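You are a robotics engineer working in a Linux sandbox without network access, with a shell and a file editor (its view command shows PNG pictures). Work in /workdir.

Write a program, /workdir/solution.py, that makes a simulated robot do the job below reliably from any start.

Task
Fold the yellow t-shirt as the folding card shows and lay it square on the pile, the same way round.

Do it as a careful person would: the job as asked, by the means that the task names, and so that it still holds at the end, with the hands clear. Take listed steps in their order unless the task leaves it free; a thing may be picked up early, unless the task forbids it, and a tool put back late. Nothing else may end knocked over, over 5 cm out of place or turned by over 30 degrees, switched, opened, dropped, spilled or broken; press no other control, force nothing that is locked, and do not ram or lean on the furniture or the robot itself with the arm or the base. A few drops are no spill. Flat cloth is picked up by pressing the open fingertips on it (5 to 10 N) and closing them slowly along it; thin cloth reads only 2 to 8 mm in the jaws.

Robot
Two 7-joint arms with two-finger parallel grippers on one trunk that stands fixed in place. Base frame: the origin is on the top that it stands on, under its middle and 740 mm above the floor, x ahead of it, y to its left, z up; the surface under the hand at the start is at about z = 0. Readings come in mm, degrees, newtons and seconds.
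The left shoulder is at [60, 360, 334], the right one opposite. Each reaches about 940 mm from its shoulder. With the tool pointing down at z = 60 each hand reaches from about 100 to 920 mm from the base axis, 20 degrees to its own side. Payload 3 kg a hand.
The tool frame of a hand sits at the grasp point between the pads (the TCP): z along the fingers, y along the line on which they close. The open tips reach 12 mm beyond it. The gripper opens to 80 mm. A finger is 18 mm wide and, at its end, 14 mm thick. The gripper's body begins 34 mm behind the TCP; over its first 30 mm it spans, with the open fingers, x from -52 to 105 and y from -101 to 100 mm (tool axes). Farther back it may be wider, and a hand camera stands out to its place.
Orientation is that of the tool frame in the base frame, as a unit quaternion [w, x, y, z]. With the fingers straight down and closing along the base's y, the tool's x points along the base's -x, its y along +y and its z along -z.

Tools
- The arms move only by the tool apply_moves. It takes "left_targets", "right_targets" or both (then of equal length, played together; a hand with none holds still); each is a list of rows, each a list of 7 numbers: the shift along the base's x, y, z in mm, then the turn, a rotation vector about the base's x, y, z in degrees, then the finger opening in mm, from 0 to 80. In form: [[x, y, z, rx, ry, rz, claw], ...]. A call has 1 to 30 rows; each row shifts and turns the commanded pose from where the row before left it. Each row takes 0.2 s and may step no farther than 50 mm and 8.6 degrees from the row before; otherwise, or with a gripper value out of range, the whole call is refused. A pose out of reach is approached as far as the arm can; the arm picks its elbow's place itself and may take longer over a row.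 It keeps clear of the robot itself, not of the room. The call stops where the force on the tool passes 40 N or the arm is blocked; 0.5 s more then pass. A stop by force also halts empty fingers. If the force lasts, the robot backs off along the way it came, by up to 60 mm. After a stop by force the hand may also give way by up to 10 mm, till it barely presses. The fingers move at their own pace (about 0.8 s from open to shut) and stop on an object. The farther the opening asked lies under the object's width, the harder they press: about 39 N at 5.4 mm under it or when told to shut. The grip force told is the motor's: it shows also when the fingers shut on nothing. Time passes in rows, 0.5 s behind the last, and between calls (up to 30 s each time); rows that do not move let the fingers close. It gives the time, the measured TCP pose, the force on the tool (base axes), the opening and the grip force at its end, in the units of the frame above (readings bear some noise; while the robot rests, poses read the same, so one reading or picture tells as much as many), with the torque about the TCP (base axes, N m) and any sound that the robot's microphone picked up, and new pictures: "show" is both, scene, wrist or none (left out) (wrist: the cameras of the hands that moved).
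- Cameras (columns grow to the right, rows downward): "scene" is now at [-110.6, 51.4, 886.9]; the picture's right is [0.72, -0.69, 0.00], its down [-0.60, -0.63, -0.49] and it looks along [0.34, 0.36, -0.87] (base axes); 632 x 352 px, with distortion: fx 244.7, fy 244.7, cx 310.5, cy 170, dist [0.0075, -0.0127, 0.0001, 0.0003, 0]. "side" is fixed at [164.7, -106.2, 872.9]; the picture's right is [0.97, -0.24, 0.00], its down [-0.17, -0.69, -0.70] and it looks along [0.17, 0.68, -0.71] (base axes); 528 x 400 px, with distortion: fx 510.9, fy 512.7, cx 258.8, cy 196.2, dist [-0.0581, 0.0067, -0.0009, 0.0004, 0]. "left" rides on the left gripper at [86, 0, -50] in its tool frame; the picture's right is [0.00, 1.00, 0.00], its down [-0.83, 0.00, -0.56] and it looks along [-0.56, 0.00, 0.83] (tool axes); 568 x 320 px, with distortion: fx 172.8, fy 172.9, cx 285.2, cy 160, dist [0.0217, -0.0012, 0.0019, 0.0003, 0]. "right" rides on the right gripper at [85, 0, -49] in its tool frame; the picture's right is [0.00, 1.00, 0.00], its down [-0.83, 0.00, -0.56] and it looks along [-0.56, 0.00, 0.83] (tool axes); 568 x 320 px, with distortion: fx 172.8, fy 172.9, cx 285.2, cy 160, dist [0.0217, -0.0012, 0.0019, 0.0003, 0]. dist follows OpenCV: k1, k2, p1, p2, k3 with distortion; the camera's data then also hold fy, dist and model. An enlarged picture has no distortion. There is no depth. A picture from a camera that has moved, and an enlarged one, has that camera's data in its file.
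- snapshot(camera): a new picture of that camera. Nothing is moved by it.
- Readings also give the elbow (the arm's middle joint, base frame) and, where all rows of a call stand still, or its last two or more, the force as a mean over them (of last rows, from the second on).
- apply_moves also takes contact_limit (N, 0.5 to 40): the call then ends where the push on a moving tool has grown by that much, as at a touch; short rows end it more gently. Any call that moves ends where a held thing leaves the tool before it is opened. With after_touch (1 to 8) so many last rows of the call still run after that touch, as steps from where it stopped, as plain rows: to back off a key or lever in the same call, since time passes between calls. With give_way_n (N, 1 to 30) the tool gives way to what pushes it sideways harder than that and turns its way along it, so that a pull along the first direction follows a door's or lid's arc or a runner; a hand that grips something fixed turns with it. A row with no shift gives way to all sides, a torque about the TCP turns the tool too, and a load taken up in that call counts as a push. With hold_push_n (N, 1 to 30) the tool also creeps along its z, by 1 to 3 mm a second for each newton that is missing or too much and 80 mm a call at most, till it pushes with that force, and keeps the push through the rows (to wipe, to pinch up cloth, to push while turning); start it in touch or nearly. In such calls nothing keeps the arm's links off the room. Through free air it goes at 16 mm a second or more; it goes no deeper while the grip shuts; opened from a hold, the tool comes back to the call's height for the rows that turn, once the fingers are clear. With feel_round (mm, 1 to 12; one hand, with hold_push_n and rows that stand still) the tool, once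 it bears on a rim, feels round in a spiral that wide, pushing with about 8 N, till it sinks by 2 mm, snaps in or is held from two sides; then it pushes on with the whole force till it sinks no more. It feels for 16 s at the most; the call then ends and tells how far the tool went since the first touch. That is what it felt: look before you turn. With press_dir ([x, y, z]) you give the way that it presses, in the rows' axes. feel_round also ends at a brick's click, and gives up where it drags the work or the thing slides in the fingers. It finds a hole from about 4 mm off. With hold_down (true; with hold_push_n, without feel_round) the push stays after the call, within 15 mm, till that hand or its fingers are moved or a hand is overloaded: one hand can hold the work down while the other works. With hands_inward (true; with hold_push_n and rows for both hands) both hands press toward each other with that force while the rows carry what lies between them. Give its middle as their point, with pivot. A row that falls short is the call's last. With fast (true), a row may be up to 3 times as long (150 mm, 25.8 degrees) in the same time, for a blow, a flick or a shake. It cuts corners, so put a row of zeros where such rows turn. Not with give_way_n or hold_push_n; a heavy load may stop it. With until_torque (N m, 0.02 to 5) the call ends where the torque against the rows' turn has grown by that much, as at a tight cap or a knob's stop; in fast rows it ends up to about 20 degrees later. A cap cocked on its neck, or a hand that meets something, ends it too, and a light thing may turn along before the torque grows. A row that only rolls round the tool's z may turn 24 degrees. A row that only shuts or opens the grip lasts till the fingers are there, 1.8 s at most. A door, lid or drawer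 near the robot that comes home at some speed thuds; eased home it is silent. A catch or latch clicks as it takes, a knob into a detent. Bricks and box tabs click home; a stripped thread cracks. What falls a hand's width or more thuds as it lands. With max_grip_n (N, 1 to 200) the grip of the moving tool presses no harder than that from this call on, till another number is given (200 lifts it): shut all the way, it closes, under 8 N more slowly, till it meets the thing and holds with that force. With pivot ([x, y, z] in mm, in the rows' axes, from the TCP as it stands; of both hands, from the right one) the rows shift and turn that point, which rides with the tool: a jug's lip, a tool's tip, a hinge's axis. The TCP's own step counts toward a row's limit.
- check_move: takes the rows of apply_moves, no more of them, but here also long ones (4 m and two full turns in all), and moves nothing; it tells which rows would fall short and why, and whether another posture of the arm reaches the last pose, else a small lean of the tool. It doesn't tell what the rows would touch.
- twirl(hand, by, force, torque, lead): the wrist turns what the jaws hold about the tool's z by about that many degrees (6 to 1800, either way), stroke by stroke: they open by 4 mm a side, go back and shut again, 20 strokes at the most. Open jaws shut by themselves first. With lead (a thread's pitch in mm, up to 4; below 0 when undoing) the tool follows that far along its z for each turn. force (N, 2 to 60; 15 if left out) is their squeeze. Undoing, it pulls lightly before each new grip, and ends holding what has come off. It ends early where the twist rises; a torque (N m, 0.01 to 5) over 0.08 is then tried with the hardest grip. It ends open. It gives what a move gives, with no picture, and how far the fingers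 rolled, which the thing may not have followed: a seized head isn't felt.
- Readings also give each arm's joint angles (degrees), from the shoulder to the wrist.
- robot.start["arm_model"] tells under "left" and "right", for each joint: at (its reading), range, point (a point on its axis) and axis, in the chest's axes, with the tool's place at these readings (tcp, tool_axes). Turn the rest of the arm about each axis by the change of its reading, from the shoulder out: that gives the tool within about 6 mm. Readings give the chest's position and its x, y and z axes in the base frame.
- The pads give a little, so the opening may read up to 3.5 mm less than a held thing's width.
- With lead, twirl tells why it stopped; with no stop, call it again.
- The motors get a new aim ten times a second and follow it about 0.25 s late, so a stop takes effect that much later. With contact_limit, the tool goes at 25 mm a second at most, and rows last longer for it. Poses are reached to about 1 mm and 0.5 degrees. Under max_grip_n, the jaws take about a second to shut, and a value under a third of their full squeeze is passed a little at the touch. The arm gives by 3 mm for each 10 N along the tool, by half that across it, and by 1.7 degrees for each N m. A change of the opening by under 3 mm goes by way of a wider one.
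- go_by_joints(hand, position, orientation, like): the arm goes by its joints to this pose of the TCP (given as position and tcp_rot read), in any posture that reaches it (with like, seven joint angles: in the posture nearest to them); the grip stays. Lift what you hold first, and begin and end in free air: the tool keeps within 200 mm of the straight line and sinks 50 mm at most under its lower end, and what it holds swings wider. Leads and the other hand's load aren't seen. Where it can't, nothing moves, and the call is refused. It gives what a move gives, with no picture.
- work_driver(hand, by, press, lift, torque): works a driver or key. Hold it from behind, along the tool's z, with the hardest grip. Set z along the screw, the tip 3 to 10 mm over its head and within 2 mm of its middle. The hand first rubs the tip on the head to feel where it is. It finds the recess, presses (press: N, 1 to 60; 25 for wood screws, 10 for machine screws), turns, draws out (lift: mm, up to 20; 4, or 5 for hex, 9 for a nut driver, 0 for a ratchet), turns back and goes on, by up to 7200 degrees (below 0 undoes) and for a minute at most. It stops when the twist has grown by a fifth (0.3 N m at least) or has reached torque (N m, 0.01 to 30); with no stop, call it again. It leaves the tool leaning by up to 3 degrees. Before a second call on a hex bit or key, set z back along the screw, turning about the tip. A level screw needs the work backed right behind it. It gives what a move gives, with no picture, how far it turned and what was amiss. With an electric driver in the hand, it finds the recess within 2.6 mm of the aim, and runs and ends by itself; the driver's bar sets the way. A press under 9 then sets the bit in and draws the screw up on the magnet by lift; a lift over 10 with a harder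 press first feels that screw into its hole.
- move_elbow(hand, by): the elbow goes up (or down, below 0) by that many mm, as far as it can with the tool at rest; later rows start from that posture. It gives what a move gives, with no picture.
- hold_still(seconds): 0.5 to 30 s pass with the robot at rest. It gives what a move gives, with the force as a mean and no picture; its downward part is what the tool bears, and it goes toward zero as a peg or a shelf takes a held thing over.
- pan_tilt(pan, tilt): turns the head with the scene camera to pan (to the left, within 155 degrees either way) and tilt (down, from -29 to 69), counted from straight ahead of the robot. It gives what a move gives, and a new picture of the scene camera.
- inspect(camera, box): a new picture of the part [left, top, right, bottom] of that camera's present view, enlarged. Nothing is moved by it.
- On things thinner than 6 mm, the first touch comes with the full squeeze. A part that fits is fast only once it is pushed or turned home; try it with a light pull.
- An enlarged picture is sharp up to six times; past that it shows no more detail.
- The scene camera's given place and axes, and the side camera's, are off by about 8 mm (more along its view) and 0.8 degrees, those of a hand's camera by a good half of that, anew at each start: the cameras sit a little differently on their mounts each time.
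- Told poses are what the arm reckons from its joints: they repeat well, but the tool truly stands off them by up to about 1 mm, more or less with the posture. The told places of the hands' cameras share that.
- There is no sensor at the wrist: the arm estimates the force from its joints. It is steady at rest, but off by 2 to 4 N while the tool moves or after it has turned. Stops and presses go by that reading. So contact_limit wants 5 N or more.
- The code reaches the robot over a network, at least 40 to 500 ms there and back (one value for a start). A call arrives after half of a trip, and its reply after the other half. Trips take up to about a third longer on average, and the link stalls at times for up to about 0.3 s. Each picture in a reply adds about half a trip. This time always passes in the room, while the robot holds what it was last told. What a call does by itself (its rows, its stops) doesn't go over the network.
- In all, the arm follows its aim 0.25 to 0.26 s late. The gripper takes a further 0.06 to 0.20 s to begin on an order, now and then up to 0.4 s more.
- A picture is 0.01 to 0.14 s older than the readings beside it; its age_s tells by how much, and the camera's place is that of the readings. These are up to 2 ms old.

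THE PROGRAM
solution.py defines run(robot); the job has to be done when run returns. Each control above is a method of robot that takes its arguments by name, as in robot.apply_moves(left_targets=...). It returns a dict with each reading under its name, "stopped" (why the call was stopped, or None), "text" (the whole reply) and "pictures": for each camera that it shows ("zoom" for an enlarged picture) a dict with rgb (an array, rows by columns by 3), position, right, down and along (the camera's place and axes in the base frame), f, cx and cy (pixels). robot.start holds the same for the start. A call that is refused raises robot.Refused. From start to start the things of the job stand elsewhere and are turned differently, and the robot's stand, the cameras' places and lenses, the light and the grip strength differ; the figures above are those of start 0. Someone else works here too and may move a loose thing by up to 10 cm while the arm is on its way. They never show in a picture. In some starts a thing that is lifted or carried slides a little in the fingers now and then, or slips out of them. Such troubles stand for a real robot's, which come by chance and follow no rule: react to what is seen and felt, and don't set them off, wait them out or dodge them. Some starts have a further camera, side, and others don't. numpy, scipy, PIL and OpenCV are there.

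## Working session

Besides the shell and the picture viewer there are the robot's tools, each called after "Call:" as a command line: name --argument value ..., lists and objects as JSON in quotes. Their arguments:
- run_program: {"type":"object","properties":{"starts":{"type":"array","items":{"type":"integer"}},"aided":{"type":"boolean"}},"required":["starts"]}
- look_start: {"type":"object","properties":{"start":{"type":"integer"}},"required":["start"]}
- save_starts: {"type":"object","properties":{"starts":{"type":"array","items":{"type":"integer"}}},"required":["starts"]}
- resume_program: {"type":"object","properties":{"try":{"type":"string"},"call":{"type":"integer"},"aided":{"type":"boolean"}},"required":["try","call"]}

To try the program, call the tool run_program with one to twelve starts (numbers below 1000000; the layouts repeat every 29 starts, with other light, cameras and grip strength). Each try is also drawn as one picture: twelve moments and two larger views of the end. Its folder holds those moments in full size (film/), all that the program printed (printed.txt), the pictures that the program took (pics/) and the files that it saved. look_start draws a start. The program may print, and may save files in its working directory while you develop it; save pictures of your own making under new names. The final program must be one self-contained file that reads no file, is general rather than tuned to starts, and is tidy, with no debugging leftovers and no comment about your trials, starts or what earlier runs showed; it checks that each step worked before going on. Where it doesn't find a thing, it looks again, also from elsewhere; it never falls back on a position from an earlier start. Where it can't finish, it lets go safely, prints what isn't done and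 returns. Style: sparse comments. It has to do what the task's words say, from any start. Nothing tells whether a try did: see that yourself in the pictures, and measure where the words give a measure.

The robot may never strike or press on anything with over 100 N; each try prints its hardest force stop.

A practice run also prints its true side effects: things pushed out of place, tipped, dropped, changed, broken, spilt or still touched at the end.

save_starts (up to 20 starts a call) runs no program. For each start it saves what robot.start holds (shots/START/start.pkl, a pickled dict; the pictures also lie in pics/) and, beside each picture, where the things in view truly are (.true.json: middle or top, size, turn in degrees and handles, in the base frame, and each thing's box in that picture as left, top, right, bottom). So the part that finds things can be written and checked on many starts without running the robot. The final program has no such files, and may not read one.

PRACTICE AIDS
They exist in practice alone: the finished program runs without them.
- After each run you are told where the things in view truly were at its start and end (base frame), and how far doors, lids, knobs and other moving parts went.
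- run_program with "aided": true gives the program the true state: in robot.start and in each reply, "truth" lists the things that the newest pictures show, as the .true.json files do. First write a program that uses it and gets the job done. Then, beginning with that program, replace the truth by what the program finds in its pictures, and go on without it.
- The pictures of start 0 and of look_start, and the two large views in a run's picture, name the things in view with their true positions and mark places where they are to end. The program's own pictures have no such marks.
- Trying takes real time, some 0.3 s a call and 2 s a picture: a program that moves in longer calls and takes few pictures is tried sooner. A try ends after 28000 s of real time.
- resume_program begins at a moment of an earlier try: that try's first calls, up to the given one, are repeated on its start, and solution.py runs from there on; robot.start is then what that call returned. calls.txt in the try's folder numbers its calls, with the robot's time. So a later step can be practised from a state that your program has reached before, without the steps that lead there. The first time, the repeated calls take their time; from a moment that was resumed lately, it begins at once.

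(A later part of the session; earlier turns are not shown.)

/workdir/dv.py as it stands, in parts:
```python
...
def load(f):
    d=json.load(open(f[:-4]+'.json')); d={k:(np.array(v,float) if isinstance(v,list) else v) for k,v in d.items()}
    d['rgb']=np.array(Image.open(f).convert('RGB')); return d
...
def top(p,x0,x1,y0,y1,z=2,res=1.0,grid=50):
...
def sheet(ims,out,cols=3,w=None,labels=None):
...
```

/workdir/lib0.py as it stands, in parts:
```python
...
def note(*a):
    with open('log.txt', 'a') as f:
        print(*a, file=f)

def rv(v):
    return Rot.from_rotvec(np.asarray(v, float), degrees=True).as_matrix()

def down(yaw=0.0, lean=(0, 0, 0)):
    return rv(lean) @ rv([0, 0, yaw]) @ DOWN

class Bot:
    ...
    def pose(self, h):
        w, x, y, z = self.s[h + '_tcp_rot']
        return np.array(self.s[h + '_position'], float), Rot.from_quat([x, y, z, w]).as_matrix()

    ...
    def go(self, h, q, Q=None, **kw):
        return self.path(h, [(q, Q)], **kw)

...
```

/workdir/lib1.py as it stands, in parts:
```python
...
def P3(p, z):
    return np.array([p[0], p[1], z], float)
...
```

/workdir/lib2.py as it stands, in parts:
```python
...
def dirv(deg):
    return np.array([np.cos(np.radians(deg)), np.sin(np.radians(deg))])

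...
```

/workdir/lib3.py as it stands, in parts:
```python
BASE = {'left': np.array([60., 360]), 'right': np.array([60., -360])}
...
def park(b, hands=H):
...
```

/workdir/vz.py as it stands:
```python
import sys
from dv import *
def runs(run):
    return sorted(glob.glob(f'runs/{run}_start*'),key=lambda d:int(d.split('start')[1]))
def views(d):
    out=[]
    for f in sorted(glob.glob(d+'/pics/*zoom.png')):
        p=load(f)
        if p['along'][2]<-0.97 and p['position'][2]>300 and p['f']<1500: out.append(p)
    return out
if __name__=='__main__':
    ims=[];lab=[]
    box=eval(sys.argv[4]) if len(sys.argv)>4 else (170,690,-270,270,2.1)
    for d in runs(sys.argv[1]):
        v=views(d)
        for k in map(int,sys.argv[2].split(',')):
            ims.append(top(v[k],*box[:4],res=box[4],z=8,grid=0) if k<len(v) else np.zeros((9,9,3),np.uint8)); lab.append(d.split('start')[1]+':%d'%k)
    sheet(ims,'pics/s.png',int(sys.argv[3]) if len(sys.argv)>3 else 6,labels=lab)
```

Call:
run_program --starts '[12,41,70,99,128,157,186,215,244,273,302,331]' --aided true

```text
start 12: the program ran to its end; ended at 108 s after 56 calls; force stops 0; side effects: none; picture: runs/024_start12/film.png
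truly, at the start (base frame, mm): yellow t-shirt middle [436.0, 0.0, 2.0], its own corners (two of the hem, then the upper outer ends) [[193.0, 150.0, 2.0], [217.0, -182.0, 2.0], [568.0, -243.0, 3.0], [533.0, 260.0, 3.0]], the middle of its top edge [639.0, 15.0, 2.0], 100% lying open; folding card middle [642.0, 457.0, 107.0], turned -88.0 degrees; leaflet middle [689.0, -500.0, 133.0], turned -90.0 degrees; small wire guard middle [350.0, -410.0, 77.0], turned -90.0 degrees; folded red t-shirt middle [342.0, 416.0, 31.0], turned -102.0 degrees; black thumb nut middle [436.0, -496.0, 70.0], turned -90.0 degrees; spinner nut middle [350.0, -410.0, 61.0], turned -90.0 degrees; folded blue t-shirt middle [351.0, 415.0, 10.0], turned -105.0 degrees; cracked propeller middle [350.0, -410.0, 40.0], turned -70.0 degrees; exhaust fan middle [350.0, -410.0, 37.0], turned -90.0 degrees; black thumb nut middle [264.0, -324.0, 70.0], turned -90.0 degrees
truly, at the end (base frame, mm): yellow t-shirt middle [308.0, 421.0, 63.0], its own corners (two of the hem, then the upper outer ends) [[407.0, 428.0, 52.0], [402.0, 361.0, 56.0], [319.0, 429.0, 46.0], [311.0, 385.0, 67.0]], the middle of its top edge [365.0, 419.0, 50.0], 25% lying open; small wire guard middle [350.0, -410.0, 77.0], turned -90.0 degrees; spinner nut middle [350.0, -410.0, 61.0], turned -90.0 degrees; black thumb nut middle [436.0, -496.0, 70.0], turned -90.0 degrees; black thumb nut middle [264.0, -324.0, 70.0], turned -90.0 degrees; cracked propeller middle [350.0, -410.0, 40.0], turned -70.0 degrees; exhaust fan middle [350.0, -410.0, 37.0], turned -90.0 degrees; folded red t-shirt middle [342.0, 416.0, 31.0], turned -102.0 degrees; folding card middle [642.0, 457.0, 107.0], turned -88.0 degrees; folded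 blue t-shirt middle [351.0, 415.0, 10.0], turned -105.0 degrees; leaflet middle [689.0, -500.0, 133.0], turned -90.0 degrees

start 41: the program ran to its end; ended at 106 s after 55 calls; force stops 0; side effects: child tee is still touched; picture: runs/024_start41/film.png
truly, at the start (base frame, mm): yellow t-shirt middle [436.0, 0.0, 2.0], its own corners (two of the hem, then the upper outer ends) [[193.0, 150.0, 2.0], [217.0, -182.0, 2.0], [568.0, -243.0, 3.0], [533.0, 260.0, 3.0]], the middle of its top edge [639.0, 15.0, 2.0], 100% lying open; leaflet middle [689.0, -500.0, 133.0], turned -90.0 degrees; folding card middle [642.0, 457.0, 107.0], turned -88.0 degrees; black thumb nut middle [436.0, -496.0, 70.0], turned -90.0 degrees; small wire guard middle [350.0, -410.0, 77.0], turned -90.0 degrees; folded red t-shirt middle [342.0, 416.0, 31.0], turned -102.0 degrees; cracked propeller middle [350.0, -410.0, 40.0], turned -70.0 degrees; exhaust fan middle [350.0, -410.0, 37.0], turned -90.0 degrees; folded blue t-shirt middle [351.0, 415.0, 10.0], turned -105.0 degrees; black thumb nut middle [264.0, -324.0, 70.0], turned -90.0 degrees
truly, at the end (base frame, mm): yellow t-shirt middle [193.0, 460.0, 32.0], its own corners (two of the hem, then the upper outer ends) [[122.0, 510.0, 5.0], [103.0, 445.0, 26.0], [181.0, 462.0, 53.0], [179.0, 420.0, 27.0]], the middle of its top edge [152.0, 462.0, 28.0], 20% lying open; small wire guard middle [350.0, -410.0, 77.0], turned -90.0 degrees; black thumb nut middle [436.0, -496.0, 70.0], turned -90.0 degrees; black thumb nut middle [264.0, -324.0, 70.0], turned -90.0 degrees; cracked propeller middle [350.0, -410.0, 40.0], turned -70.0 degrees; exhaust fan middle [350.0, -410.0, 37.0], turned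 -90.0 degrees; folded red t-shirt middle [342.0, 416.0, 31.0], turned -102.0 degrees; folding card middle [642.0, 457.0, 107.0], turned -88.0 degrees; folded blue t-shirt middle [351.0, 415.0, 10.0], turned -105.0 degrees; leaflet middle [689.0, -500.0, 133.0], turned -90.0 degrees

start 70: the program ran to its end; ended at 122 s after 56 calls; force stops 0; side effects: none; picture: runs/024_start70/film.png
truly, at the start (base frame, mm): yellow t-shirt middle [436.0, 1.0, 2.0], its own corners (two of the hem, then the upper outer ends) [[193.0, 150.0, 2.0], [217.0, -182.0, 2.0], [568.0, -243.0, 3.0], [533.0, 260.0, 3.0]], the middle of its top edge [639.0, 15.0, 2.0], 100% lying open; folding card middle [642.0, 457.0, 107.0], turned -88.0 degrees; small wire guard middle [350.0, -410.0, 77.0], turned -90.0 degrees; leaflet middle [689.0, -500.0, 133.0], turned -90.0 degrees; black thumb nut middle [436.0, -496.0, 70.0], turned -90.0 degrees; cracked propeller middle [350.0, -410.0, 40.0], turned -70.0 degrees; exhaust fan middle [350.0, -410.0, 37.0], turned -90.0 degrees; black thumb nut middle [264.0, -324.0, 70.0], turned -90.0 degrees; folded red t-shirt middle [341.0, 416.0, 31.0], turned -102.0 degrees; folded blue t-shirt middle [351.0, 415.0, 10.0], turned -105.0 degrees
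truly, at the end (base frame, mm): yellow t-shirt middle [398.0, 395.0, 42.0], its own corners (two of the hem, then the upper outer ends) [[365.0, 391.0, 48.0], [318.0, 312.0, 22.0], [485.0, 407.0, 1.0], [454.0, 344.0, 35.0]], the middle of its top edge [557.0, 386.0, 2.0], 36% lying open; small wire guard middle [350.0, -410.0, 77.0], turned -90.0 degrees; black thumb nut middle [436.0, -496.0, 70.0], turned -90.0 degrees; black thumb nut middle [264.0, -324.0, 70.0], turned -90.0 degrees; cracked propeller middle [350.0, -410.0, 40.0], turned -70.0 degrees; exhaust fan middle [350.0, -410.0, 37.0], turned -90.0 degrees; folded red t-shirt middle [341.0, 416.0, 31.0], turned -102.0 degrees; folding card middle [642.0, 457.0, 107.0], turned -88.0 degrees; folded blue t-shirt middle [351.0, 415.0, 10.0], turned -105.0 degrees; leaflet middle [689.0, -500.0, 133.0], turned -90.0 degrees

start 99: the program ran to its end; ended at 126 s after 65 calls; force stops 1, the hardest at 40 N; side effects: none; picture: runs/024_start99/film.png
truly, at the start (base frame, mm): yellow t-shirt middle [436.0, 0.0, 2.0], its own corners (two of the hem, then the upper outer ends) [[193.0, 150.0, 2.0], [217.0, -182.0, 2.0], [568.0, -243.0, 3.0], [533.0, 260.0, 3.0]], the middle of its top edge [639.0, 15.0, 2.0], 100% lying open; folding card middle [642.0, 457.0, 107.0], turned -88.0 degrees; leaflet middle [689.0, -500.0, 133.0], turned -90.0 degrees; small wire guard middle [350.0, -410.0, 77.0], turned -90.0 degrees; black thumb nut middle [436.0, -496.0, 70.0], turned -90.0 degrees; cracked propeller middle [350.0, -410.0, 40.0], turned -70.0 degrees; exhaust fan middle [350.0, -410.0, 37.0], turned -90.0 degrees; black thumb nut middle [264.0, -324.0, 70.0], turned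 -90.0 degrees; folded red t-shirt middle [342.0, 416.0, 31.0], turned -102.0 degrees; folded blue t-shirt middle [351.0, 415.0, 10.0], turned -105.0 degrees
truly, at the end (base frame, mm): yellow t-shirt middle [372.0, 394.0, 55.0], its own corners (two of the hem, then the upper outer ends) [[376.0, 350.0, 51.0], [372.0, 346.0, 50.0], [474.0, 420.0, 16.0], [434.0, 358.0, 47.0]], the middle of its top edge [388.0, 442.0, 59.0], 24% lying open; small wire guard middle [350.0, -410.0, 77.0], turned -90.0 degrees; black thumb nut middle [436.0, -496.0, 70.0], turned -90.0 degrees; black thumb nut middle [264.0, -324.0, 70.0], turned -90.0 degrees; cracked propeller middle [350.0, -410.0, 40.0], turned -70.0 degrees; exhaust fan middle [350.0, -410.0, 37.0], turned -90.0 degrees; folded red t-shirt middle [342.0, 416.0, 31.0], turned -102.0 degrees; folding card middle [642.0, 457.0, 107.0], turned -88.0 degrees; folded blue t-shirt middle [351.0, 415.0, 10.0], turned -105.0 degrees; leaflet middle [689.0, -500.0, 133.0], turned -90.0 degrees

start 128: the program ran to its end; ended at 127 s after 56 calls; force stops 0; side effects: none; picture: runs/024_start128/film.png
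truly, at the start (base frame, mm): yellow t-shirt middle [436.0, 0.0, 2.0], its own corners (two of the hem, then the upper outer ends) [[193.0, 150.0, 2.0], [217.0, -182.0, 2.0], [568.0, -243.0, 3.0], [533.0, 260.0, 3.0]], the middle of its top edge [639.0, 15.0, 2.0], 100% lying open; leaflet middle [689.0, -500.0, 133.0], turned -90.0 degrees; folding card middle [642.0, 457.0, 107.0], turned -88.0 degrees; black thumb nut middle [436.0, -496.0, 70.0], turned -90.0 degrees; small wire guard middle [350.0, -410.0, 77.0], turned -90.0 degrees; spinner nut middle [350.0, -410.0, 61.0], turned -90.0 degrees; cracked propeller middle [350.0, -410.0, 40.0], turned -70.0 degrees; exhaust fan middle [350.0, -410.0, 37.0], turned -90.0 degrees; folded red t-shirt middle [342.0, 416.0, 31.0], turned -102.0 degrees; folded blue t-shirt middle [351.0, 415.0, 10.0], turned -105.0 degrees; black thumb nut middle [264.0, -324.0, 70.0], turned -90.0 degrees
truly, at the end (base frame, mm): yellow t-shirt middle [350.0, 345.0, 46.0], its own corners (two of the hem, then the upper outer ends) [[246.0, 466.0, 47.0], [299.0, 462.0, 67.0], [381.0, 279.0, 29.0], [431.0, 313.0, 35.0]], the middle of its top edge [436.0, 222.0, 2.0], 31% lying open; small wire guard middle [350.0, -410.0, 77.0], turned -90.0 degrees; spinner nut middle [350.0, -410.0, 61.0], turned -90.0 degrees; black thumb nut middle [436.0, -496.0, 70.0], turned -90.0 degrees; black thumb nut middle [264.0, -324.0, 70.0], turned -90.0 degrees; cracked propeller middle [350.0, -410.0, 40.0], turned -70.0 degrees; exhaust fan middle [350.0, -410.0, 37.0], turned -90.0 degrees; folded red t-shirt middle [342.0, 416.0, 31.0], turned -102.0 degrees; folding card middle [642.0, 457.0, 107.0], turned -88.0 degrees; folded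 blue t-shirt middle [351.0, 415.0, 10.0], turned -105.0 degrees; leaflet middle [689.0, -500.0, 133.0], turned -90.0 degrees

start 157: the program ran to its end; ended at 121 s after 61 calls; force stops 0; side effects: none; picture: runs/024_start157/film.png
truly, at the start (base frame, mm): yellow t-shirt middle [436.0, 0.0, 2.0], its own corners (two of the hem, then the upper outer ends) [[193.0, 150.0, 2.0], [217.0, -182.0, 2.0], [568.0, -243.0, 3.0], [533.0, 260.0, 3.0]], the middle of its top edge [639.0, 15.0, 2.0], 100% lying open; leaflet middle [689.0, -500.0, 133.0], turned -90.0 degrees; folding card middle [642.0, 457.0, 107.0], turned -88.0 degrees; folded red t-shirt middle [342.0, 416.0, 31.0], turned -102.0 degrees; folded blue t-shirt middle [351.0, 415.0, 10.0], turned -105.0 degrees; small wire guard middle [350.0, -410.0, 77.0], turned -90.0 degrees; cracked propeller middle [350.0, -410.0, 40.0], turned -70.0 degrees; exhaust fan middle [350.0, -410.0, 37.0], turned -90.0 degrees; black thumb nut middle [264.0, -324.0, 70.0], turned -90.0 degrees
truly, at the end (base frame, mm): yellow t-shirt middle [429.0, 397.0, 49.0], its own corners (two of the hem, then the upper outer ends) [[383.0, 380.0, 43.0], [375.0, 394.0, 47.0], [391.0, 376.0, 75.0], [377.0, 421.0, 83.0]], the middle of its top edge [521.0, 373.0, 54.0], 20% lying open; black thumb nut middle [264.0, -324.0, 70.0], turned -90.0 degrees; small wire guard middle [350.0, -410.0, 77.0], turned -90.0 degrees; cracked propeller middle [350.0, -410.0, 40.0], turned -70.0 degrees; exhaust fan middle [350.0, -410.0, 37.0], turned -90.0 degrees; folded red t-shirt middle [342.0, 416.0, 31.0], turned -102.0 degrees; folding card middle [642.0, 457.0, 107.0], turned -88.0 degrees; black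 thumb nut middle [436.0, -496.0, 70.0], turned -90.0 degrees; folded blue t-shirt middle [351.0, 415.0, 10.0], turned -105.0 degrees

start 186: the program ran to its end; ended at 128 s after 65 calls; force stops 0; side effects: none; picture: runs/024_start186/film.png
truly, at the start (base frame, mm): yellow t-shirt middle [436.0, 0.0, 2.0], its own corners (two of the hem, then the upper outer ends) [[193.0, 150.0, 2.0], [217.0, -182.0, 2.0], [568.0, -243.0, 3.0], [533.0, 260.0, 3.0]], the middle of its top edge [639.0, 15.0, 2.0], 100% lying open; folding card middle [642.0, 457.0, 107.0], turned -88.0 degrees; small wire guard middle [350.0, -410.0, 77.0], turned -90.0 degrees; black thumb nut middle [264.0, -324.0, 70.0], turned -90.0 degrees; cracked propeller middle [350.0, -410.0, 40.0], turned -70.0 degrees; black thumb nut middle [436.0, -496.0, 70.0], turned -90.0 degrees; exhaust fan middle [350.0, -410.0, 37.0], turned -90.0 degrees; folded red t-shirt middle [342.0, 416.0, 31.0], turned -102.0 degrees; folded blue t-shirt middle [351.0, 415.0, 10.0], turned -105.0 degrees; leaflet middle [689.0, -500.0, 133.0], turned -90.0 degrees
truly, at the end (base frame, mm): yellow t-shirt middle [408.0, 77.0, 25.0], its own corners (two of the hem, then the upper outer ends) [[350.0, -25.0, 7.0], [294.0, 41.0, 17.0], [369.0, 66.0, 49.0], [383.0, 94.0, 29.0]], the middle of its top edge [489.0, 127.0, 13.0], 25% lying open; small wire guard middle [350.0, -410.0, 77.0], turned -90.0 degrees; spinner nut middle [350.0, -410.0, 61.0], turned -90.0 degrees; black thumb nut middle [264.0, -324.0, 70.0], turned -90.0 degrees; cracked propeller middle [350.0, -410.0, 40.0], turned -70.0 degrees; exhaust fan middle [350.0, -410.0, 37.0], turned -90.0 degrees; black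 thumb nut middle [436.0, -496.0, 70.0], turned -90.0 degrees; leaflet middle [689.0, -500.0, 133.0], turned -90.0 degrees; folded red t-shirt middle [342.0, 416.0, 31.0], turned -102.0 degrees; folding card middle [642.0, 457.0, 107.0], turned -88.0 degrees; folded blue t-shirt middle [351.0, 415.0, 10.0], turned -105.0 degrees

start 215: the program ran to its end; ended at 120 s after 61 calls; force stops 0; side effects: child tee is still touched; picture: runs/024_start215/film.png
truly, at the start (base frame, mm): yellow t-shirt middle [436.0, 1.0, 2.0], its own corners (two of the hem, then the upper outer ends) [[193.0, 150.0, 2.0], [217.0, -182.0, 2.0], [568.0, -243.0, 3.0], [533.0, 260.0, 3.0]], the middle of its top edge [639.0, 15.0, 2.0], 100% lying open; folding card middle [642.0, 457.0, 107.0], turned -88.0 degrees; small wire guard middle [350.0, -410.0, 77.0], turned -90.0 degrees; black thumb nut middle [436.0, -496.0, 70.0], turned -90.0 degrees; leaflet middle [689.0, -500.0, 133.0], turned -90.0 degrees; cracked propeller middle [350.0, -410.0, 40.0], turned -70.0 degrees; exhaust fan middle [350.0, -410.0, 37.0], turned -90.0 degrees; black thumb nut middle [264.0, -324.0, 70.0], turned -90.0 degrees; folded red t-shirt middle [341.0, 416.0, 31.0], turned -102.0 degrees; folded blue t-shirt middle [351.0, 415.0, 10.0], turned -105.0 degrees
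truly, at the end (base frame, mm): yellow t-shirt middle [338.0, 403.0, 53.0], its own corners (two of the hem, then the upper outer ends) [[428.0, 395.0, 48.0], [404.0, 326.0, 51.0], [358.0, 347.0, 51.0], [353.0, 401.0, 46.0]], the middle of its top edge [444.0, 414.0, 43.0], 27% lying open; folded red t-shirt middle [342.0, 420.0, 31.0], turned -102.0 degrees; folded blue t-shirt middle [351.0, 415.0, 10.0], turned -105.0 degrees; folding card middle [642.0, 457.0, 107.0], turned -88.0 degrees; small wire guard middle [350.0, -410.0, 77.0], turned -90.0 degrees; black thumb nut middle [436.0, -496.0, 70.0], turned -90.0 degrees; black thumb nut middle [264.0, -324.0, 70.0], turned -90.0 degrees; cracked propeller middle [350.0, -410.0, 40.0], turned -70.0 degrees; exhaust fan middle [350.0, -410.0, 37.0], turned -90.0 degrees; leaflet middle [689.0, -500.0, 133.0], turned -90.0 degrees

start 244: the program ran to its end; ended at 117 s after 61 calls; force stops 0; side effects: child tee is still touched; picture: runs/024_start244/film.png
truly, at the start (base frame, mm): yellow t-shirt middle [436.0, 0.0, 2.0], its own corners (two of the hem, then the upper outer ends) [[193.0, 150.0, 2.0], [217.0, -182.0, 2.0], [568.0, -243.0, 3.0], [533.0, 260.0, 3.0]], the middle of its top edge [639.0, 15.0, 2.0], 100% lying open; folding card middle [642.0, 457.0, 107.0], turned -88.0 degrees; small wire guard middle [350.0, -410.0, 77.0], turned -90.0 degrees; spinner nut middle [350.0, -410.0, 61.0], turned -90.0 degrees; black thumb nut middle [264.0, -324.0, 70.0], turned -90.0 degrees; folded red t-shirt middle [342.0, 416.0, 31.0], turned -102.0 degrees; cracked propeller middle [350.0, -410.0, 40.0], turned -70.0 degrees; exhaust fan middle [350.0, -410.0, 37.0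], turned -90.0 degrees; black thumb nut middle [436.0, -496.0, 70.0], turned -90.0 degrees; folded blue t-shirt middle [351.0, 415.0, 10.0], turned -105.0 degrees; leaflet middle [689.0, -500.0, 133.0], turned -90.0 degrees
truly, at the end (base frame, mm): yellow t-shirt middle [339.0, 398.0, 54.0], its own corners (two of the hem, then the upper outer ends) [[450.0, 421.0, 53.0], [419.0, 317.0, 52.0], [339.0, 371.0, 51.0], [320.0, 393.0, 52.0]], the middle of its top edge [445.0, 409.0, 51.0], 28% lying open; folded red t-shirt middle [342.0, 416.0, 31.0], turned -102.0 degrees; folded blue t-shirt middle [351.0, 415.0, 10.0], turned -105.0 degrees; folding card middle [642.0, 457.0, 107.0], turned -88.0 degrees; small wire guard middle [350.0, -410.0, 77.0], turned -90.0 degrees; spinner nut middle [350.0, -410.0, 61.0], turned -90.0 degrees; black thumb nut middle [436.0, -496.0, 70.0], turned -90.0 degrees; black thumb nut middle [264.0, -324.0, 70.0], turned -90.0 degrees; cracked propeller middle [350.0, -410.0, 40.0], turned -70.0 degrees; exhaust fan middle [350.0, -410.0, 37.0], turned -90.0 degrees; leaflet middle [689.0, -500.0, 133.0], turned -90.0 degrees

start 273: the program ran to its end; ended at 131 s after 60 calls; force stops 0; side effects: none; picture: runs/024_start273/film.png
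truly, at the start (base frame, mm): yellow t-shirt middle [436.0, 0.0, 2.0], its own corners (two of the hem, then the upper outer ends) [[193.0, 150.0, 2.0], [217.0, -182.0, 2.0], [568.0, -243.0, 3.0], [533.0, 260.0, 3.0]], the middle of its top edge [639.0, 15.0, 2.0], 100% lying open; small wire guard middle [350.0, -410.0, 77.0], turned -90.0 degrees; folding card middle [642.0, 457.0, 107.0], turned -88.0 degrees; black thumb nut middle [436.0, -496.0, 70.0], turned -90.0 degrees; leaflet middle [689.0, -500.0, 133.0], turned -90.0 degrees; cracked propeller middle [350.0, -410.0, 40.0], turned -70.0 degrees; exhaust fan middle [350.0, -410.0, 37.0], turned -90.0 degrees; black thumb nut middle [264.0, -324.0, 70.0], turned -90.0 degrees; folded red t-shirt middle [342.0, 416.0, 31.0], turned -102.0 degrees; folded blue t-shirt middle [351.0, 415.0, 10.0], turned -105.0 degrees
truly, at the end (base frame, mm): yellow t-shirt middle [324.0, 407.0, 54.0], its own corners (two of the hem, then the upper outer ends) [[444.0, 406.0, 50.0], [417.0, 336.0, 52.0], [325.0, 373.0, 46.0], [289.0, 403.0, 46.0]], the middle of its top edge [418.0, 405.0, 48.0], 29% lying open; small wire guard middle [350.0, -410.0, 77.0], turned -90.0 degrees; black thumb nut middle [436.0, -496.0, 70.0], turned -90.0 degrees; black thumb nut middle [264.0, -324.0, 70.0], turned -90.0 degrees; cracked propeller middle [350.0, -410.0, 40.0], turned -70.0 degrees; exhaust fan middle [350.0, -410.0, 37.0], turned -90.0 degrees; folded red t-shirt middle [342.0, 416.0, 31.0], turned -102.0 degrees; folding card middle [642.0, 457.0, 107.0], turned -88.0 degrees; folded blue t-shirt middle [351.0, 415.0, 10.0], turned -105.0 degrees; leaflet middle [689.0, -500.0, 133.0], turned -90.0 degrees

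start 302: the program ran to its end; ended at 137 s after 60 calls; force stops 0; side effects: none; picture: runs/024_start302/film.png
truly, at the start (base frame, mm): yellow t-shirt middle [436.0, 0.0, 2.0], its own corners (two of the hem, then the upper outer ends) [[193.0, 150.0, 2.0], [217.0, -182.0, 2.0], [568.0, -243.0, 3.0], [533.0, 260.0, 3.0]], the middle of its top edge [639.0, 15.0, 2.0], 100% lying open; leaflet middle [689.0, -500.0, 133.0], turned -90.0 degrees; black thumb nut middle [436.0, -496.0, 70.0], turned -90.0 degrees; small wire guard middle [350.0, -410.0, 77.0], turned -90.0 degrees; folding card middle [642.0, 457.0, 107.0], turned -88.0 degrees; cracked propeller middle [350.0, -410.0, 40.0], turned -70.0 degrees; exhaust fan middle [350.0, -410.0, 37.0], turned -90.0 degrees; black thumb nut middle [264.0, -324.0, 70.0], turned -90.0 degrees; folded red t-shirt middle [342.0, 416.0, 31.0], turned -102.0 degrees; folded blue t-shirt middle [351.0, 415.0, 10.0], turned -105.0 degrees; scrap tray middle [472.0, -650.0, 13.0], turned -90.0 degrees
truly, at the end (base frame, mm): yellow t-shirt middle [318.0, 415.0, 54.0], its own corners (two of the hem, then the upper outer ends) [[416.0, 397.0, 48.0], [405.0, 326.0, 56.0], [307.0, 379.0, 49.0], [346.0, 466.0, 50.0]], the middle of its top edge [408.0, 392.0, 47.0], 28% lying open; small wire guard middle [350.0, -410.0, 77.0], turned -90.0 degrees; black thumb nut middle [436.0, -496.0, 70.0], turned -90.0 degrees; black thumb nut middle [264.0, -324.0, 70.0], turned -90.0 degrees; cracked propeller middle [350.0, -410.0, 40.0], turned -70.0 degrees; exhaust fan middle [350.0, -410.0, 37.0], turned -90.0 degrees; folded red t-shirt middle [342.0, 416.0, 31.0], turned -102.0 degrees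; folding card middle [642.0, 457.0, 107.0], turned -88.0 degrees; folded blue t-shirt middle [351.0, 415.0, 10.0], turned -105.0 degrees; leaflet middle [689.0, -500.0, 133.0], turned -90.0 degrees

start 331: the program ran to its end; ended at 134 s after 61 calls; force stops 0; side effects: none; picture: runs/024_start331/film.png
truly, at the start (base frame, mm): yellow t-shirt middle [436.0, 0.0, 2.0], its own corners (two of the hem, then the upper outer ends) [[193.0, 150.0, 2.0], [217.0, -182.0, 2.0], [568.0, -243.0, 3.0], [533.0, 260.0, 3.0]], the middle of its top edge [639.0, 15.0, 2.0], 100% lying open; leaflet middle [689.0, -500.0, 133.0], turned -90.0 degrees; folding card middle [642.0, 457.0, 107.0], turned -88.0 degrees; black thumb nut middle [436.0, -496.0, 70.0], turned -90.0 degrees; small wire guard middle [350.0, -410.0, 77.0], turned -90.0 degrees; cracked propeller middle [350.0, -410.0, 40.0], turned -70.0 degrees; exhaust fan middle [350.0, -410.0, 37.0], turned -90.0 degrees; folded red t-shirt middle [342.0, 416.0, 31.0], turned -102.0 degrees; folded blue t-shirt middle [351.0, 415.0, 10.0], turned -105.0 degrees; black thumb nut middle [264.0, -324.0, 70.0], turned -90.0 degrees
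truly, at the end (base frame, mm): yellow t-shirt middle [315.0, 413.0, 56.0], its own corners (two of the hem, then the upper outer ends) [[412.0, 374.0, 49.0], [383.0, 337.0, 52.0], [305.0, 385.0, 46.0], [282.0, 427.0, 53.0]], the middle of its top edge [416.0, 377.0, 52.0], 26% lying open; small wire guard middle [350.0, -410.0, 77.0], turned -90.0 degrees; black thumb nut middle [436.0, -496.0, 70.0], turned -90.0 degrees; black thumb nut middle [264.0, -324.0, 70.0], turned -90.0 degrees; cracked propeller middle [350.0, -410.0, 40.0], turned -70.0 degrees; exhaust fan middle [350.0, -410.0, 37.0], turned -90.0 degrees; folded red t-shirt middle [342.0, 416.0, 31.0], turned -102.0 degrees; folding card middle [642.0, 457.0, 107.0], turned -88.0 degrees; folded blue t-shirt middle [351.0, 415.0, 10.0], turned -105.0 degrees; leaflet middle [689.0, -500.0, 133.0], turned -90.0 degrees
```

```bash
cd /workdir; for d in $(ls -d runs/024_start* | sort -V); do echo "== ${d#*start} $(grep -v 'flipped\|strip\|halved\|spun\|placed\|nudged' $d/log.txt | sed 's/hand out of reach, approached as far as the arm can//' | cut -c1-110 | tr '\n' '|' | tr -s ' ' | sed 's/shut \[[^]]*,[^]]*\]//g')"; grep -i -A9 'traceback' $d/printed.txt | tail -3; done; python - <<'EOF'
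from vz import *
ims=[];lab=[]
for d in runs('024'):
    v=views(d)
    for k,(cx,cy,hf,z) in [(1,(420,0,240,10)),(2,(480,-20,190,20)),(-1,(340,410,160,55))]:
        ims.append(top(v[k],cx-hf,cx+hf,cy-hf,cy+hf,res=2*hf/210,z=z,grid=0) if len(v)>2 else np.zeros((9,9,3),np.uint8)); lab.append(d.split('start')[1]+':%d'%k)
sheet(ims,'pics/s.png',9,labels=lab)
EOF
```

```text
== 12 0.6 0.35 435 mid|  [5.0, 3.0]| axis 1.6 len 443 side [254. 252. 246.] tip 324 332 collar 84 136 fold [ 1. -1. -1.]|  [3.5, 3.5]| width [182. 185. 183. 183. 178.] top 40.0|  [5.2, 4.2]|top 47.0| ang 3| box 216 185 [531. -34.]| shut [15.7] [6.0]|len 165|top 121.0| ang -9| box 203 187 [314. 416.]|
== 41 0.8 0.35 435 mid|  [5.1, 3.2]| axis 1.4 len 439 side [252. 250. 242.] tip 321 330 collar 85 134 fold [-2. -1. 0.]|  [3.5, 3.5]| width [184. 183. 185. 182. 180.] top 37.0|  [4.5, 5.1]|top 46.0| ang 1| box 212 184 [533. -34.]| shut [15.6] [5.1]|len 146| !! 98.7 ['stopped in row 4 (left hand): the arm was blocked (forearm on something outside); the commanded p| !! 102.2 ['stopped in row 2 (left hand): the arm was blocked (forearm on something outside); the commanded |top 76.0| ang 0| box 134 178 [222. 448.]|
== 70 0.6 0.5 435 mid|  [5.0, 3.2]| axis 2.5 len 449 side [254. 255. 248.] tip 327 339 collar 91 144 fold [ 1. -2. -1.]|  [3.5, 2.5]| width [184. 195. 195. 190. 188.] top 39.0| !! 67.9 ["right : row 5 (row 5: the arm would meet the robot's body; short by 18.0 mm and 2.0 degrees)"] [1| !! 70.7 ['stopped in row 1 (right hand): the arm was blocked; the commanded pose is now the measured one'] |  [25.3, 25.6]|top 39.0| ang 1| box 344 190 [463. -37.]| shut [16.0] [5.8]|len 269|top 80.0| ang -7| box 292 177 [393. 396.]|
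== 99 0.8 0.5 435 mid|  [5.5, 3.2]| axis 2.1 len 447 side [253. 251. 251.] tip 327 337 collar 92 138 fold [ 1. -1. -1.]|  [3.8, 3.5]| width [185. 186. 188. 183. 179.] top 41.0| !! 61.9 ["right : row 5 (row 5: the arm would meet the robot's body; short by 17.0 mm and 2.0 degrees)"] [1|  [0.0, 0.0]| !! 68.8 ['right : row 2 (row 2: joint 4 at its end (1 is at the shoulder); short by 12.0 mm and 1.0 degrees|  [0.0, 0.0]| !! 72.9 ['stopped in row 2 (right hand): the force on the tool passed its limit at 40 N (the readings are f| !! 74.4 ["stopped in row 2 (right hand): the arm was blocked (arm near the robot's body); the commanded pos|  [0.0, 0.0]|top 41.0| ang 1| box 346 181 [466. -45.]| shut [16.5] [1.7]|len 286|top 96.0| ang -20| box 226 184 [368. 387.]|
== 128 0.6 0.35 450 mid|  [3.8, 3.2]| axis 0.4 len 441 side [248. 247. 238.] tip 314 325 collar 86 130 fold [ 3. -0. 1.]|  [7.0, 2.9]| width [188. 196. 196. 191. 185.] top 37.0| !! 72.2 ['right : row 6 (row 6: the arm would meet the other arm; short by 6.0 mm and 0.0 degrees)'] [196.9| !! 75.1 ['stopped in row 2 (right hand): the arm was blocked; the commanded pose is now the measured one'] |  [13.1, 13.1]|top 43.0| ang 0| box 207 193 [535. -40.]| shut [17.1] [3.2]|len 156|top 105.0| ang -49| box 287 160 [352. 355.]|
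== 157 0.8 0.35 450 mid|  [5.3, 4.3]| axis 1.8 len 437 side [254. 251. 243.] tip 317 322 collar 129 44 fold [ 5. -0. 9.]|  [5.8, 3.6]| width [175. 186. 194. 190. 183.] top 46.0| !! 60.4 ['right : row 5 (row 5: joint 4 at its end (1 is at the shoulder); short by 9.0 mm and 1.0 degrees)|  [0.0, 0.0]| !! 71.9 ["stopped in row 5 (right hand): the arm was blocked (forearm on the robot's body); the commanded p|  [3.8, 3.6]| !! 75.5 ["right : row 4 (row 4: the arm would meet the robot's body; short by 15.0 mm and 1.0 degrees)", "s|folded: t=75.5 wall=271 p=[302.6, 30.7, 68.2] F=[-1.4, -1.2, 0.8] gap=3.6 g=20.4 stop=stopped in row 5 (right |folded: t=75.5 wall=271 p=[298.5, -121.2, 67.6] F=[-1.2, -0.3, 0.3] gap=3.6 g=21.6 stop=stopped in row 5 (righ| !! 78.3 ["right : row 1 (row 1: the arm would meet the robot's body; short by 8.0 mm and 0.0 degrees)"] [28| !! 79.1 ["right : row 1 (row 1: the arm would meet the robot's body; short by 39.0 mm and 6.0 degrees)"] [2|top 46.0| ang 0| box 339 189 [462. -41.]| shut [15.3] [7.4]|len 310| !! 102.6 ['left : row 15 (row 15: the arm would meet the other arm; short by 10.0 mm and 0.0 degrees)'] [10|top 101.0| ang -32| box 232 150 [424. 388.]|
== 186 0.6 0.5 450 mid|  [4.8, 4.2]| axis 2.4 len 438 side [252. 250. 244.] tip 320 324 collar 91 128 fold [ 2. -2. 8.]|  [2.9, 3.2]| width [179. 185. 188. 185. 174.] top 50.0| !! 63.2 ["right : row 5 (row 5: the arm would meet the robot's body; short by 18.0 mm and 2.0 degrees)"] [1|  [0.0, 0.0]| !! 67.3 ["right : row 2 (row 2: the arm would meet the robot's body; short by 7.0 mm and 0.0 degrees)"] [18| !! 68.6 ["right : row 1 (row 1: the arm would meet the robot's body; short by 21.0 mm and 2.0 degrees)"] [1|  [0.0, 0.0]| !! 77.3 ['right : row 3 (row 3: the arm would meet the other arm; short by 21.0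 mm and 0.0 degrees)'] [197.| !! 80.6 ['stopped in row 5 (right hand): the arm was blocked (forearm on the other arm); the commanded pose|  [3.5, 0.0]| !! 94.7 ['stopped in row 7 (left hand): the arm was blocked (forearm on something outside); the commanded p|top 50.0| ang 3| box 336 183 [462. -44.]| !!refused left it found no way there; nothing moved| shut [16.0] [7.0]|len 295| !! 115.0 ['left : row 8 (row 8: the arm would meet the other arm; short by 15.0 mm and 0.0 degrees)'] [371.| !! 118.7 ['stopped in row 11 (left hand): the arm was blocked (forearm on something outside); the commanded| !! 120.2 ['stopped in row 3 (left hand): the arm was blocked (forearm on something outside); the commanded |top 75.0| ang -45| box 181 198 [417. 106.]|
== 215 0.8 0.5 450 mid|  [4.8, 3.0]| axis 3.7 len 438 side [254. 248. 237.] tip 319 317 collar 87 124 fold [ 5. -0. 3.]|  [3.7, 3.2]| width [183. 187. 190. 187. 183.] top 39.0|  [6.0, 4.8]|top 50.0| ang 6| box 209 191 [401. -33.]|top 41.0| ang -16| box 208 192 [318. 125.]| shut [19.2] [6.0]| !! 117.5 ['stopped in row 1 (left hand): the arm was blocked (forearm on something outside); the commanded | !! 118.5 ['stopped in row 1 (left hand): the arm was blocked (forearm on something outside); the commanded | !!jump left stopped (left hand): the arm was blocked (forearm on something outside); the commanded pose is |top 79.0| ang -14| box 101 113 [317. 447.]|
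== 244 0.6 0.35 425 mid|  [4.7, 3.4]| axis 1.5 len 452 side [258. 257. 244.] tip 327 338 collar 89 132 fold [ 2. -1. 0.]|  [2.6, 2.6]| width [185. 184. 191. 189. 188.] top 41.0|  [4.4, 3.4]|top 48.0| ang 8| box 208 204 [420. -30.]|top 47.0| ang -17| box 207 202 [328. 122.]| shut [19.1] [7.5]| !! 115.0 ['stopped in row 1 (left hand): the arm was blocked (forearm on something outside); the commanded | !! 115.8 ['stopped in row 1 (left hand): the arm was blocked (forearm on something outside); the commanded | !!jump left stopped (left hand): the arm was blocked (forearm on something outside); the commanded pose is |top 85.0| ang -14| box 102 122 [320. 453.]|
== 273 0.8 0.35 425 mid|  [5.2, 3.1]| axis 2.3 len 445 side [255. 253. 251.] tip 331 338 collar 87 149 fold [ 1. -3. -0.]|  [3.4, 2.6]| width [181. 187. 191. 186. 188.] top 42.0|  [6.8, 3.1]|top 39.0| ang 2| box 207 187 [439. -29.]|top 35.0| ang -16| box 207 188 [442. 119.]| shut [19.7] [7.8]|top 86.0| ang -14| box 206 192 [341. 409.]|
== 302 0.6 0.5 425 mid|  [4.8, 4.4]| axis 2.5 len 446 side [252. 253. 254.] tip 308 334 collar 97 136 fold [ 0. 0. -1.]|  [4.0, 4.6]| width [183. 184. 189. 187. 183.] top 40.0|  [5.5, 8.4]|top 42.0| ang 3| box 206 187 [433. -27.]|top 39.0| ang -16| box 206 188 [438. 115.]| shut [17.5] [8.1]|top 80.0| ang -19| box 206 190 [327. 411.]|
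== 331 0.8 0.5 425 mid|  [3.7, 3.4]| axis 3.3 len 444 side [253. 253. 246.] tip 316 334 collar 89 142 fold [ 3. -2. 2.]|  [3.4, 4.1]| width [184. 190. 193. 191. 187.] top 38.0|  [7.5, 2.7]|top 46.0| ang 8| box 206 194 [419. -29.]|top 39.0| ang -82| box 206 193 [480. 121.]| shut [16.0] [7.1]| !! 126.4 ["left : row 2 (row 2: the arm would meet the robot's body; short by 16.0 mm and 3.0 degrees)"] [2|top 86.0| ang -21| box 209 187 [324. 413.]|
```

View /workdir/pics/s.png

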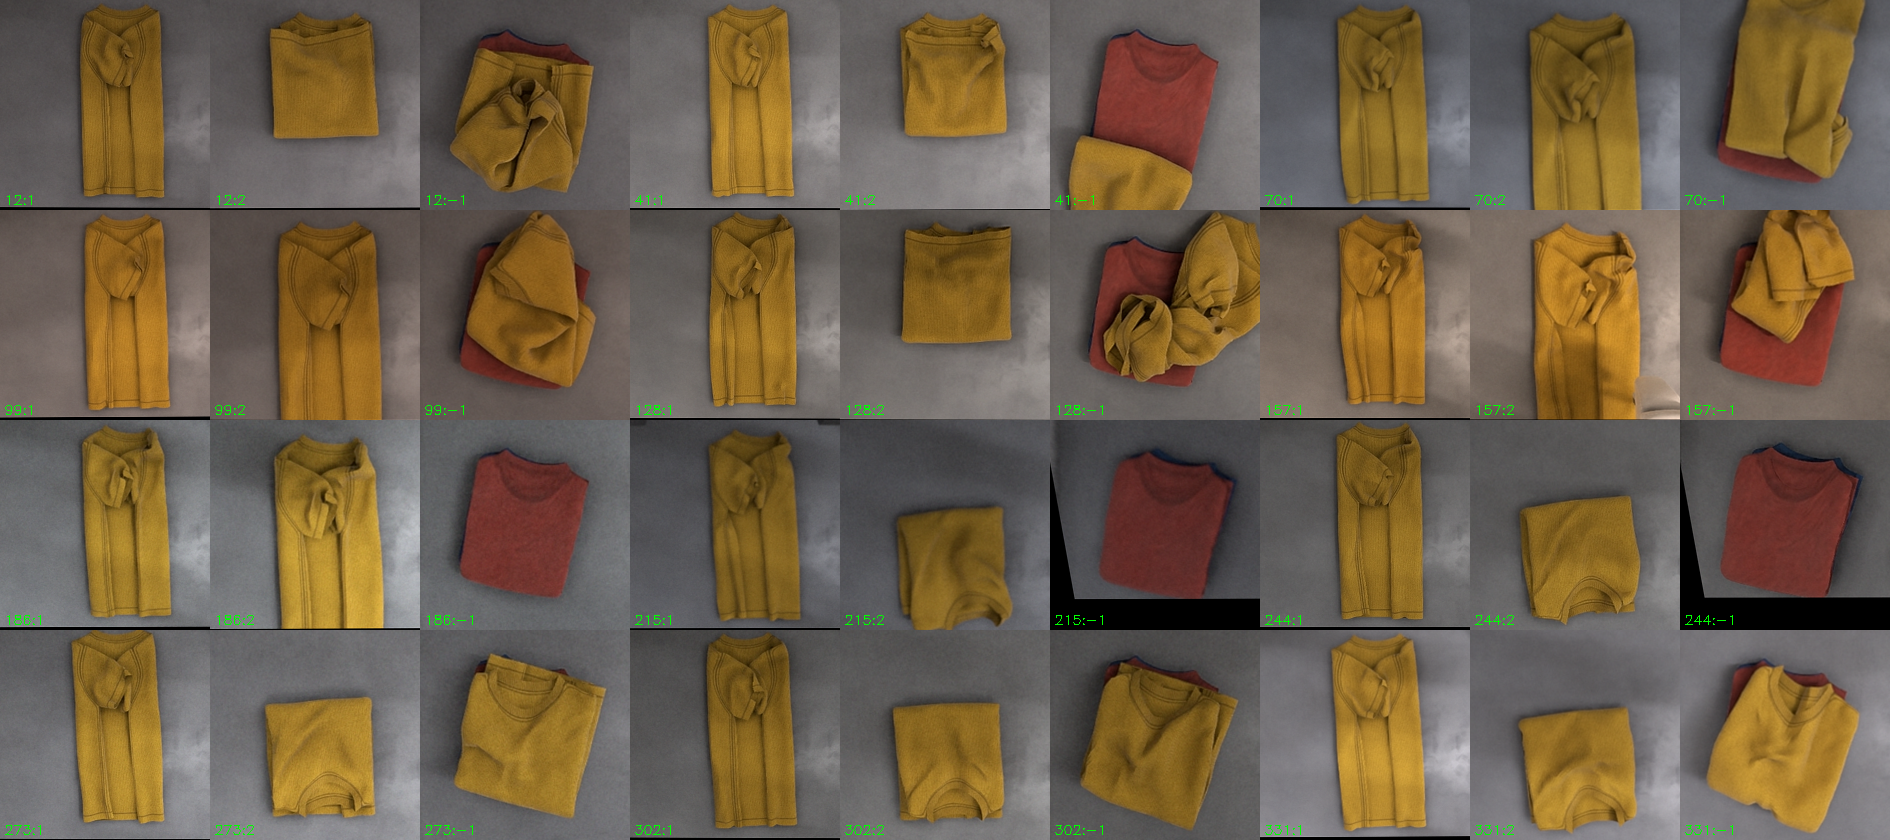

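```bash
cd /workdir; head -c 900 runs/024_start215/calls.txt; cat > k1.py <<'EOF'

import pickle
def run(robot):
    b = Bot(robot); D = []
    rng = np.random.default_rng(int(robot.start['left_position'][0] * 10))
    for rows in ([[0, -100, 0, 0, 0, 0, 80], [0, 0, -100, 0, 0, 30, 80]], [[-500, -200, 0, 0, 0, 0, 80], [0, 0, 100, 0, 0, 0, 80]]):
        r = robot.check_move(left_targets=rows); note({k: v for k, v in r.items() if k != 'pictures'})
    park(b)
    note(b.s['text'])
    for h in H:
        for k in range(14):
            p, R = b.pose(h); q0 = b.s[h + '_joint angles']
            az = rng.uniform(-70, 40 if h == 'left' else 10) * S[h]; r = rng.uniform(260, 560)
            q = P3(BASE[h] + dirv(az) * r, rng.uniform(300, 420))
            Q = down(az + S[h] * rng.uniform(-150, 60), [*rng.uniform(-25, 25, 2), 0])
            if k % 4 == 3:
                b.s = robot.move_elbow(hand=h, by=float(rng.choice([-60, 100]))); D.append((h, 'elbow', q0, b.s[h + '_joint angles'], b.s['text'][:300])); continue
            for f in (.34, .5, 1):
                p, R = b.pose(h); q0 = b.s[h + '_joint angles']
                w = Rot.from_matrix(Q @ R.T).as_rotvec(degrees=True) * f
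                b.go(h, p + (q - p) * f, rv(w) @ R)
                D.append((h, 'move', q0, b.s[h + '_joint angles'], p, R, *b.pose(h), b.s[h + '_elbow'], b.s['stopped'] or ('short' in b.s['text'])))
        park(b)
    pickle.dump(D, open('D.pkl', 'wb'))
EOF
cat lib0.py ids.py lib1.py lib2.py lib3.py lib4.py lib5.py k1.py > solution.py; python - <<'EOF'
import pickle,numpy as np
s=pickle.load(open('shots/9/start.pkl','rb'))
m=s['arm_model']
for h in m:
    print(h, {k:(v if k!='joints' else '') for k,v in m[h].items()} if isinstance(m[h],dict) else m[h])
    if isinstance(m[h],dict) and 'joints' in m[h]:
        for j in m[h]['joints']: print(j)
    break
print([k for k in s])
EOF
```

```text
1 1.0 s apply_moves
2 2.8 s go_by_joints
3 4.2 s go_by_joints
4 8.0 s apply_moves
5 10.2 s apply_moves
6 11.6 s apply_moves
7 13.3 s apply_moves
8 17.8 s apply_moves
9 24.4 s apply_moves
10 25.2 s apply_moves
11 26.6 s apply_moves
12 27.8 s apply_moves
13 31.4 s apply_moves
14 33.8 s go_by_joints
15 35.0 s apply_moves
16 35.1 s inspect
17 35.3 s inspect
18 39.3 s apply_moves
19 40.8 s apply_moves
20 42.2 s apply_moves
21 43.8 s apply_moves
22 47.0 s apply_moves
23 48.6 s apply_moves
24 49.8 s apply_moves
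25 53.2 s apply_moves
26 55.6 s go_by_joints
27 55.7 s inspect
28 55.9 s inspect
29 58.4 s apply_moves
30 60.3 s apply_moves
31 61.7 s apply_moves
32 63.3 s apply_moves
33 69.1 s apply_moves
34 70.7 s apply_moves
35 71.9 s apply_moves
36 76.6 s apply_moves
37 79.0 s go_by_joints
38 80.0 s apply_moves
39 80.1 s inspect
40 80.3 s inspect
41 84.9 s go_by_joints
42 86.3 s apply_moves
43 87.7left {'at': [-31.49, -25.55, 1.72, 153.92, 1.0, 51.68, -30.62], 'range': [[-164.0, 164.0], [-99.0, 99.0], [-164.0, 164.0], [6.0, 174.0], [-164.0, 164.0], [-33.0, 179.0], [-209.0, 119.0]], 'point': [[60.0, 360.0, 0.0], [60.0, 360.0, 0.0], [-56.2, 288.8, 285.1], [8.5, 325.6, 320.7], [312.6, 503.3, 147.0], [312.6, 503.3, 147.0], [388.3, 547.9, 39.9]], 'axis': [[0.0, 0.0, -1.0], [-0.5223, 0.8527, 0.0], [0.3678, 0.2253, -0.9022], [-0.499, 0.8665, 0.0129], [-0.6753, -0.3982, 0.6209], [-0.5084, 0.8611, -0.0007], [0.0005, 0.0011, 1.0]], 'slides': [False, False, False, False, False, False, False], 'tcp': [388.3, 547.8, -60.1], 'tool_axes': [[-1.0, 0.0011, 0.0005], [0.0011, 1.0, -0.0011], [-0.0005, -0.0011, -1.0]]}
['stopped', 'text', 'clock', 'left_position', 'left_tcp_rot', 'left_contact_force', 'left_wrist_torque', 'left_finger_gap', 'left_grasp_force', 'left_joint angles', 'left_elbow', 'right_position', 'right_tcp_rot', 'right_contact_force', 'right_wrist_torque', 'right_finger_gap', 'right_grasp_force', 'right_joint angles', 'right_elbow', 'chest position', 'chest axes', 'pictures', 'arm_model']
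```

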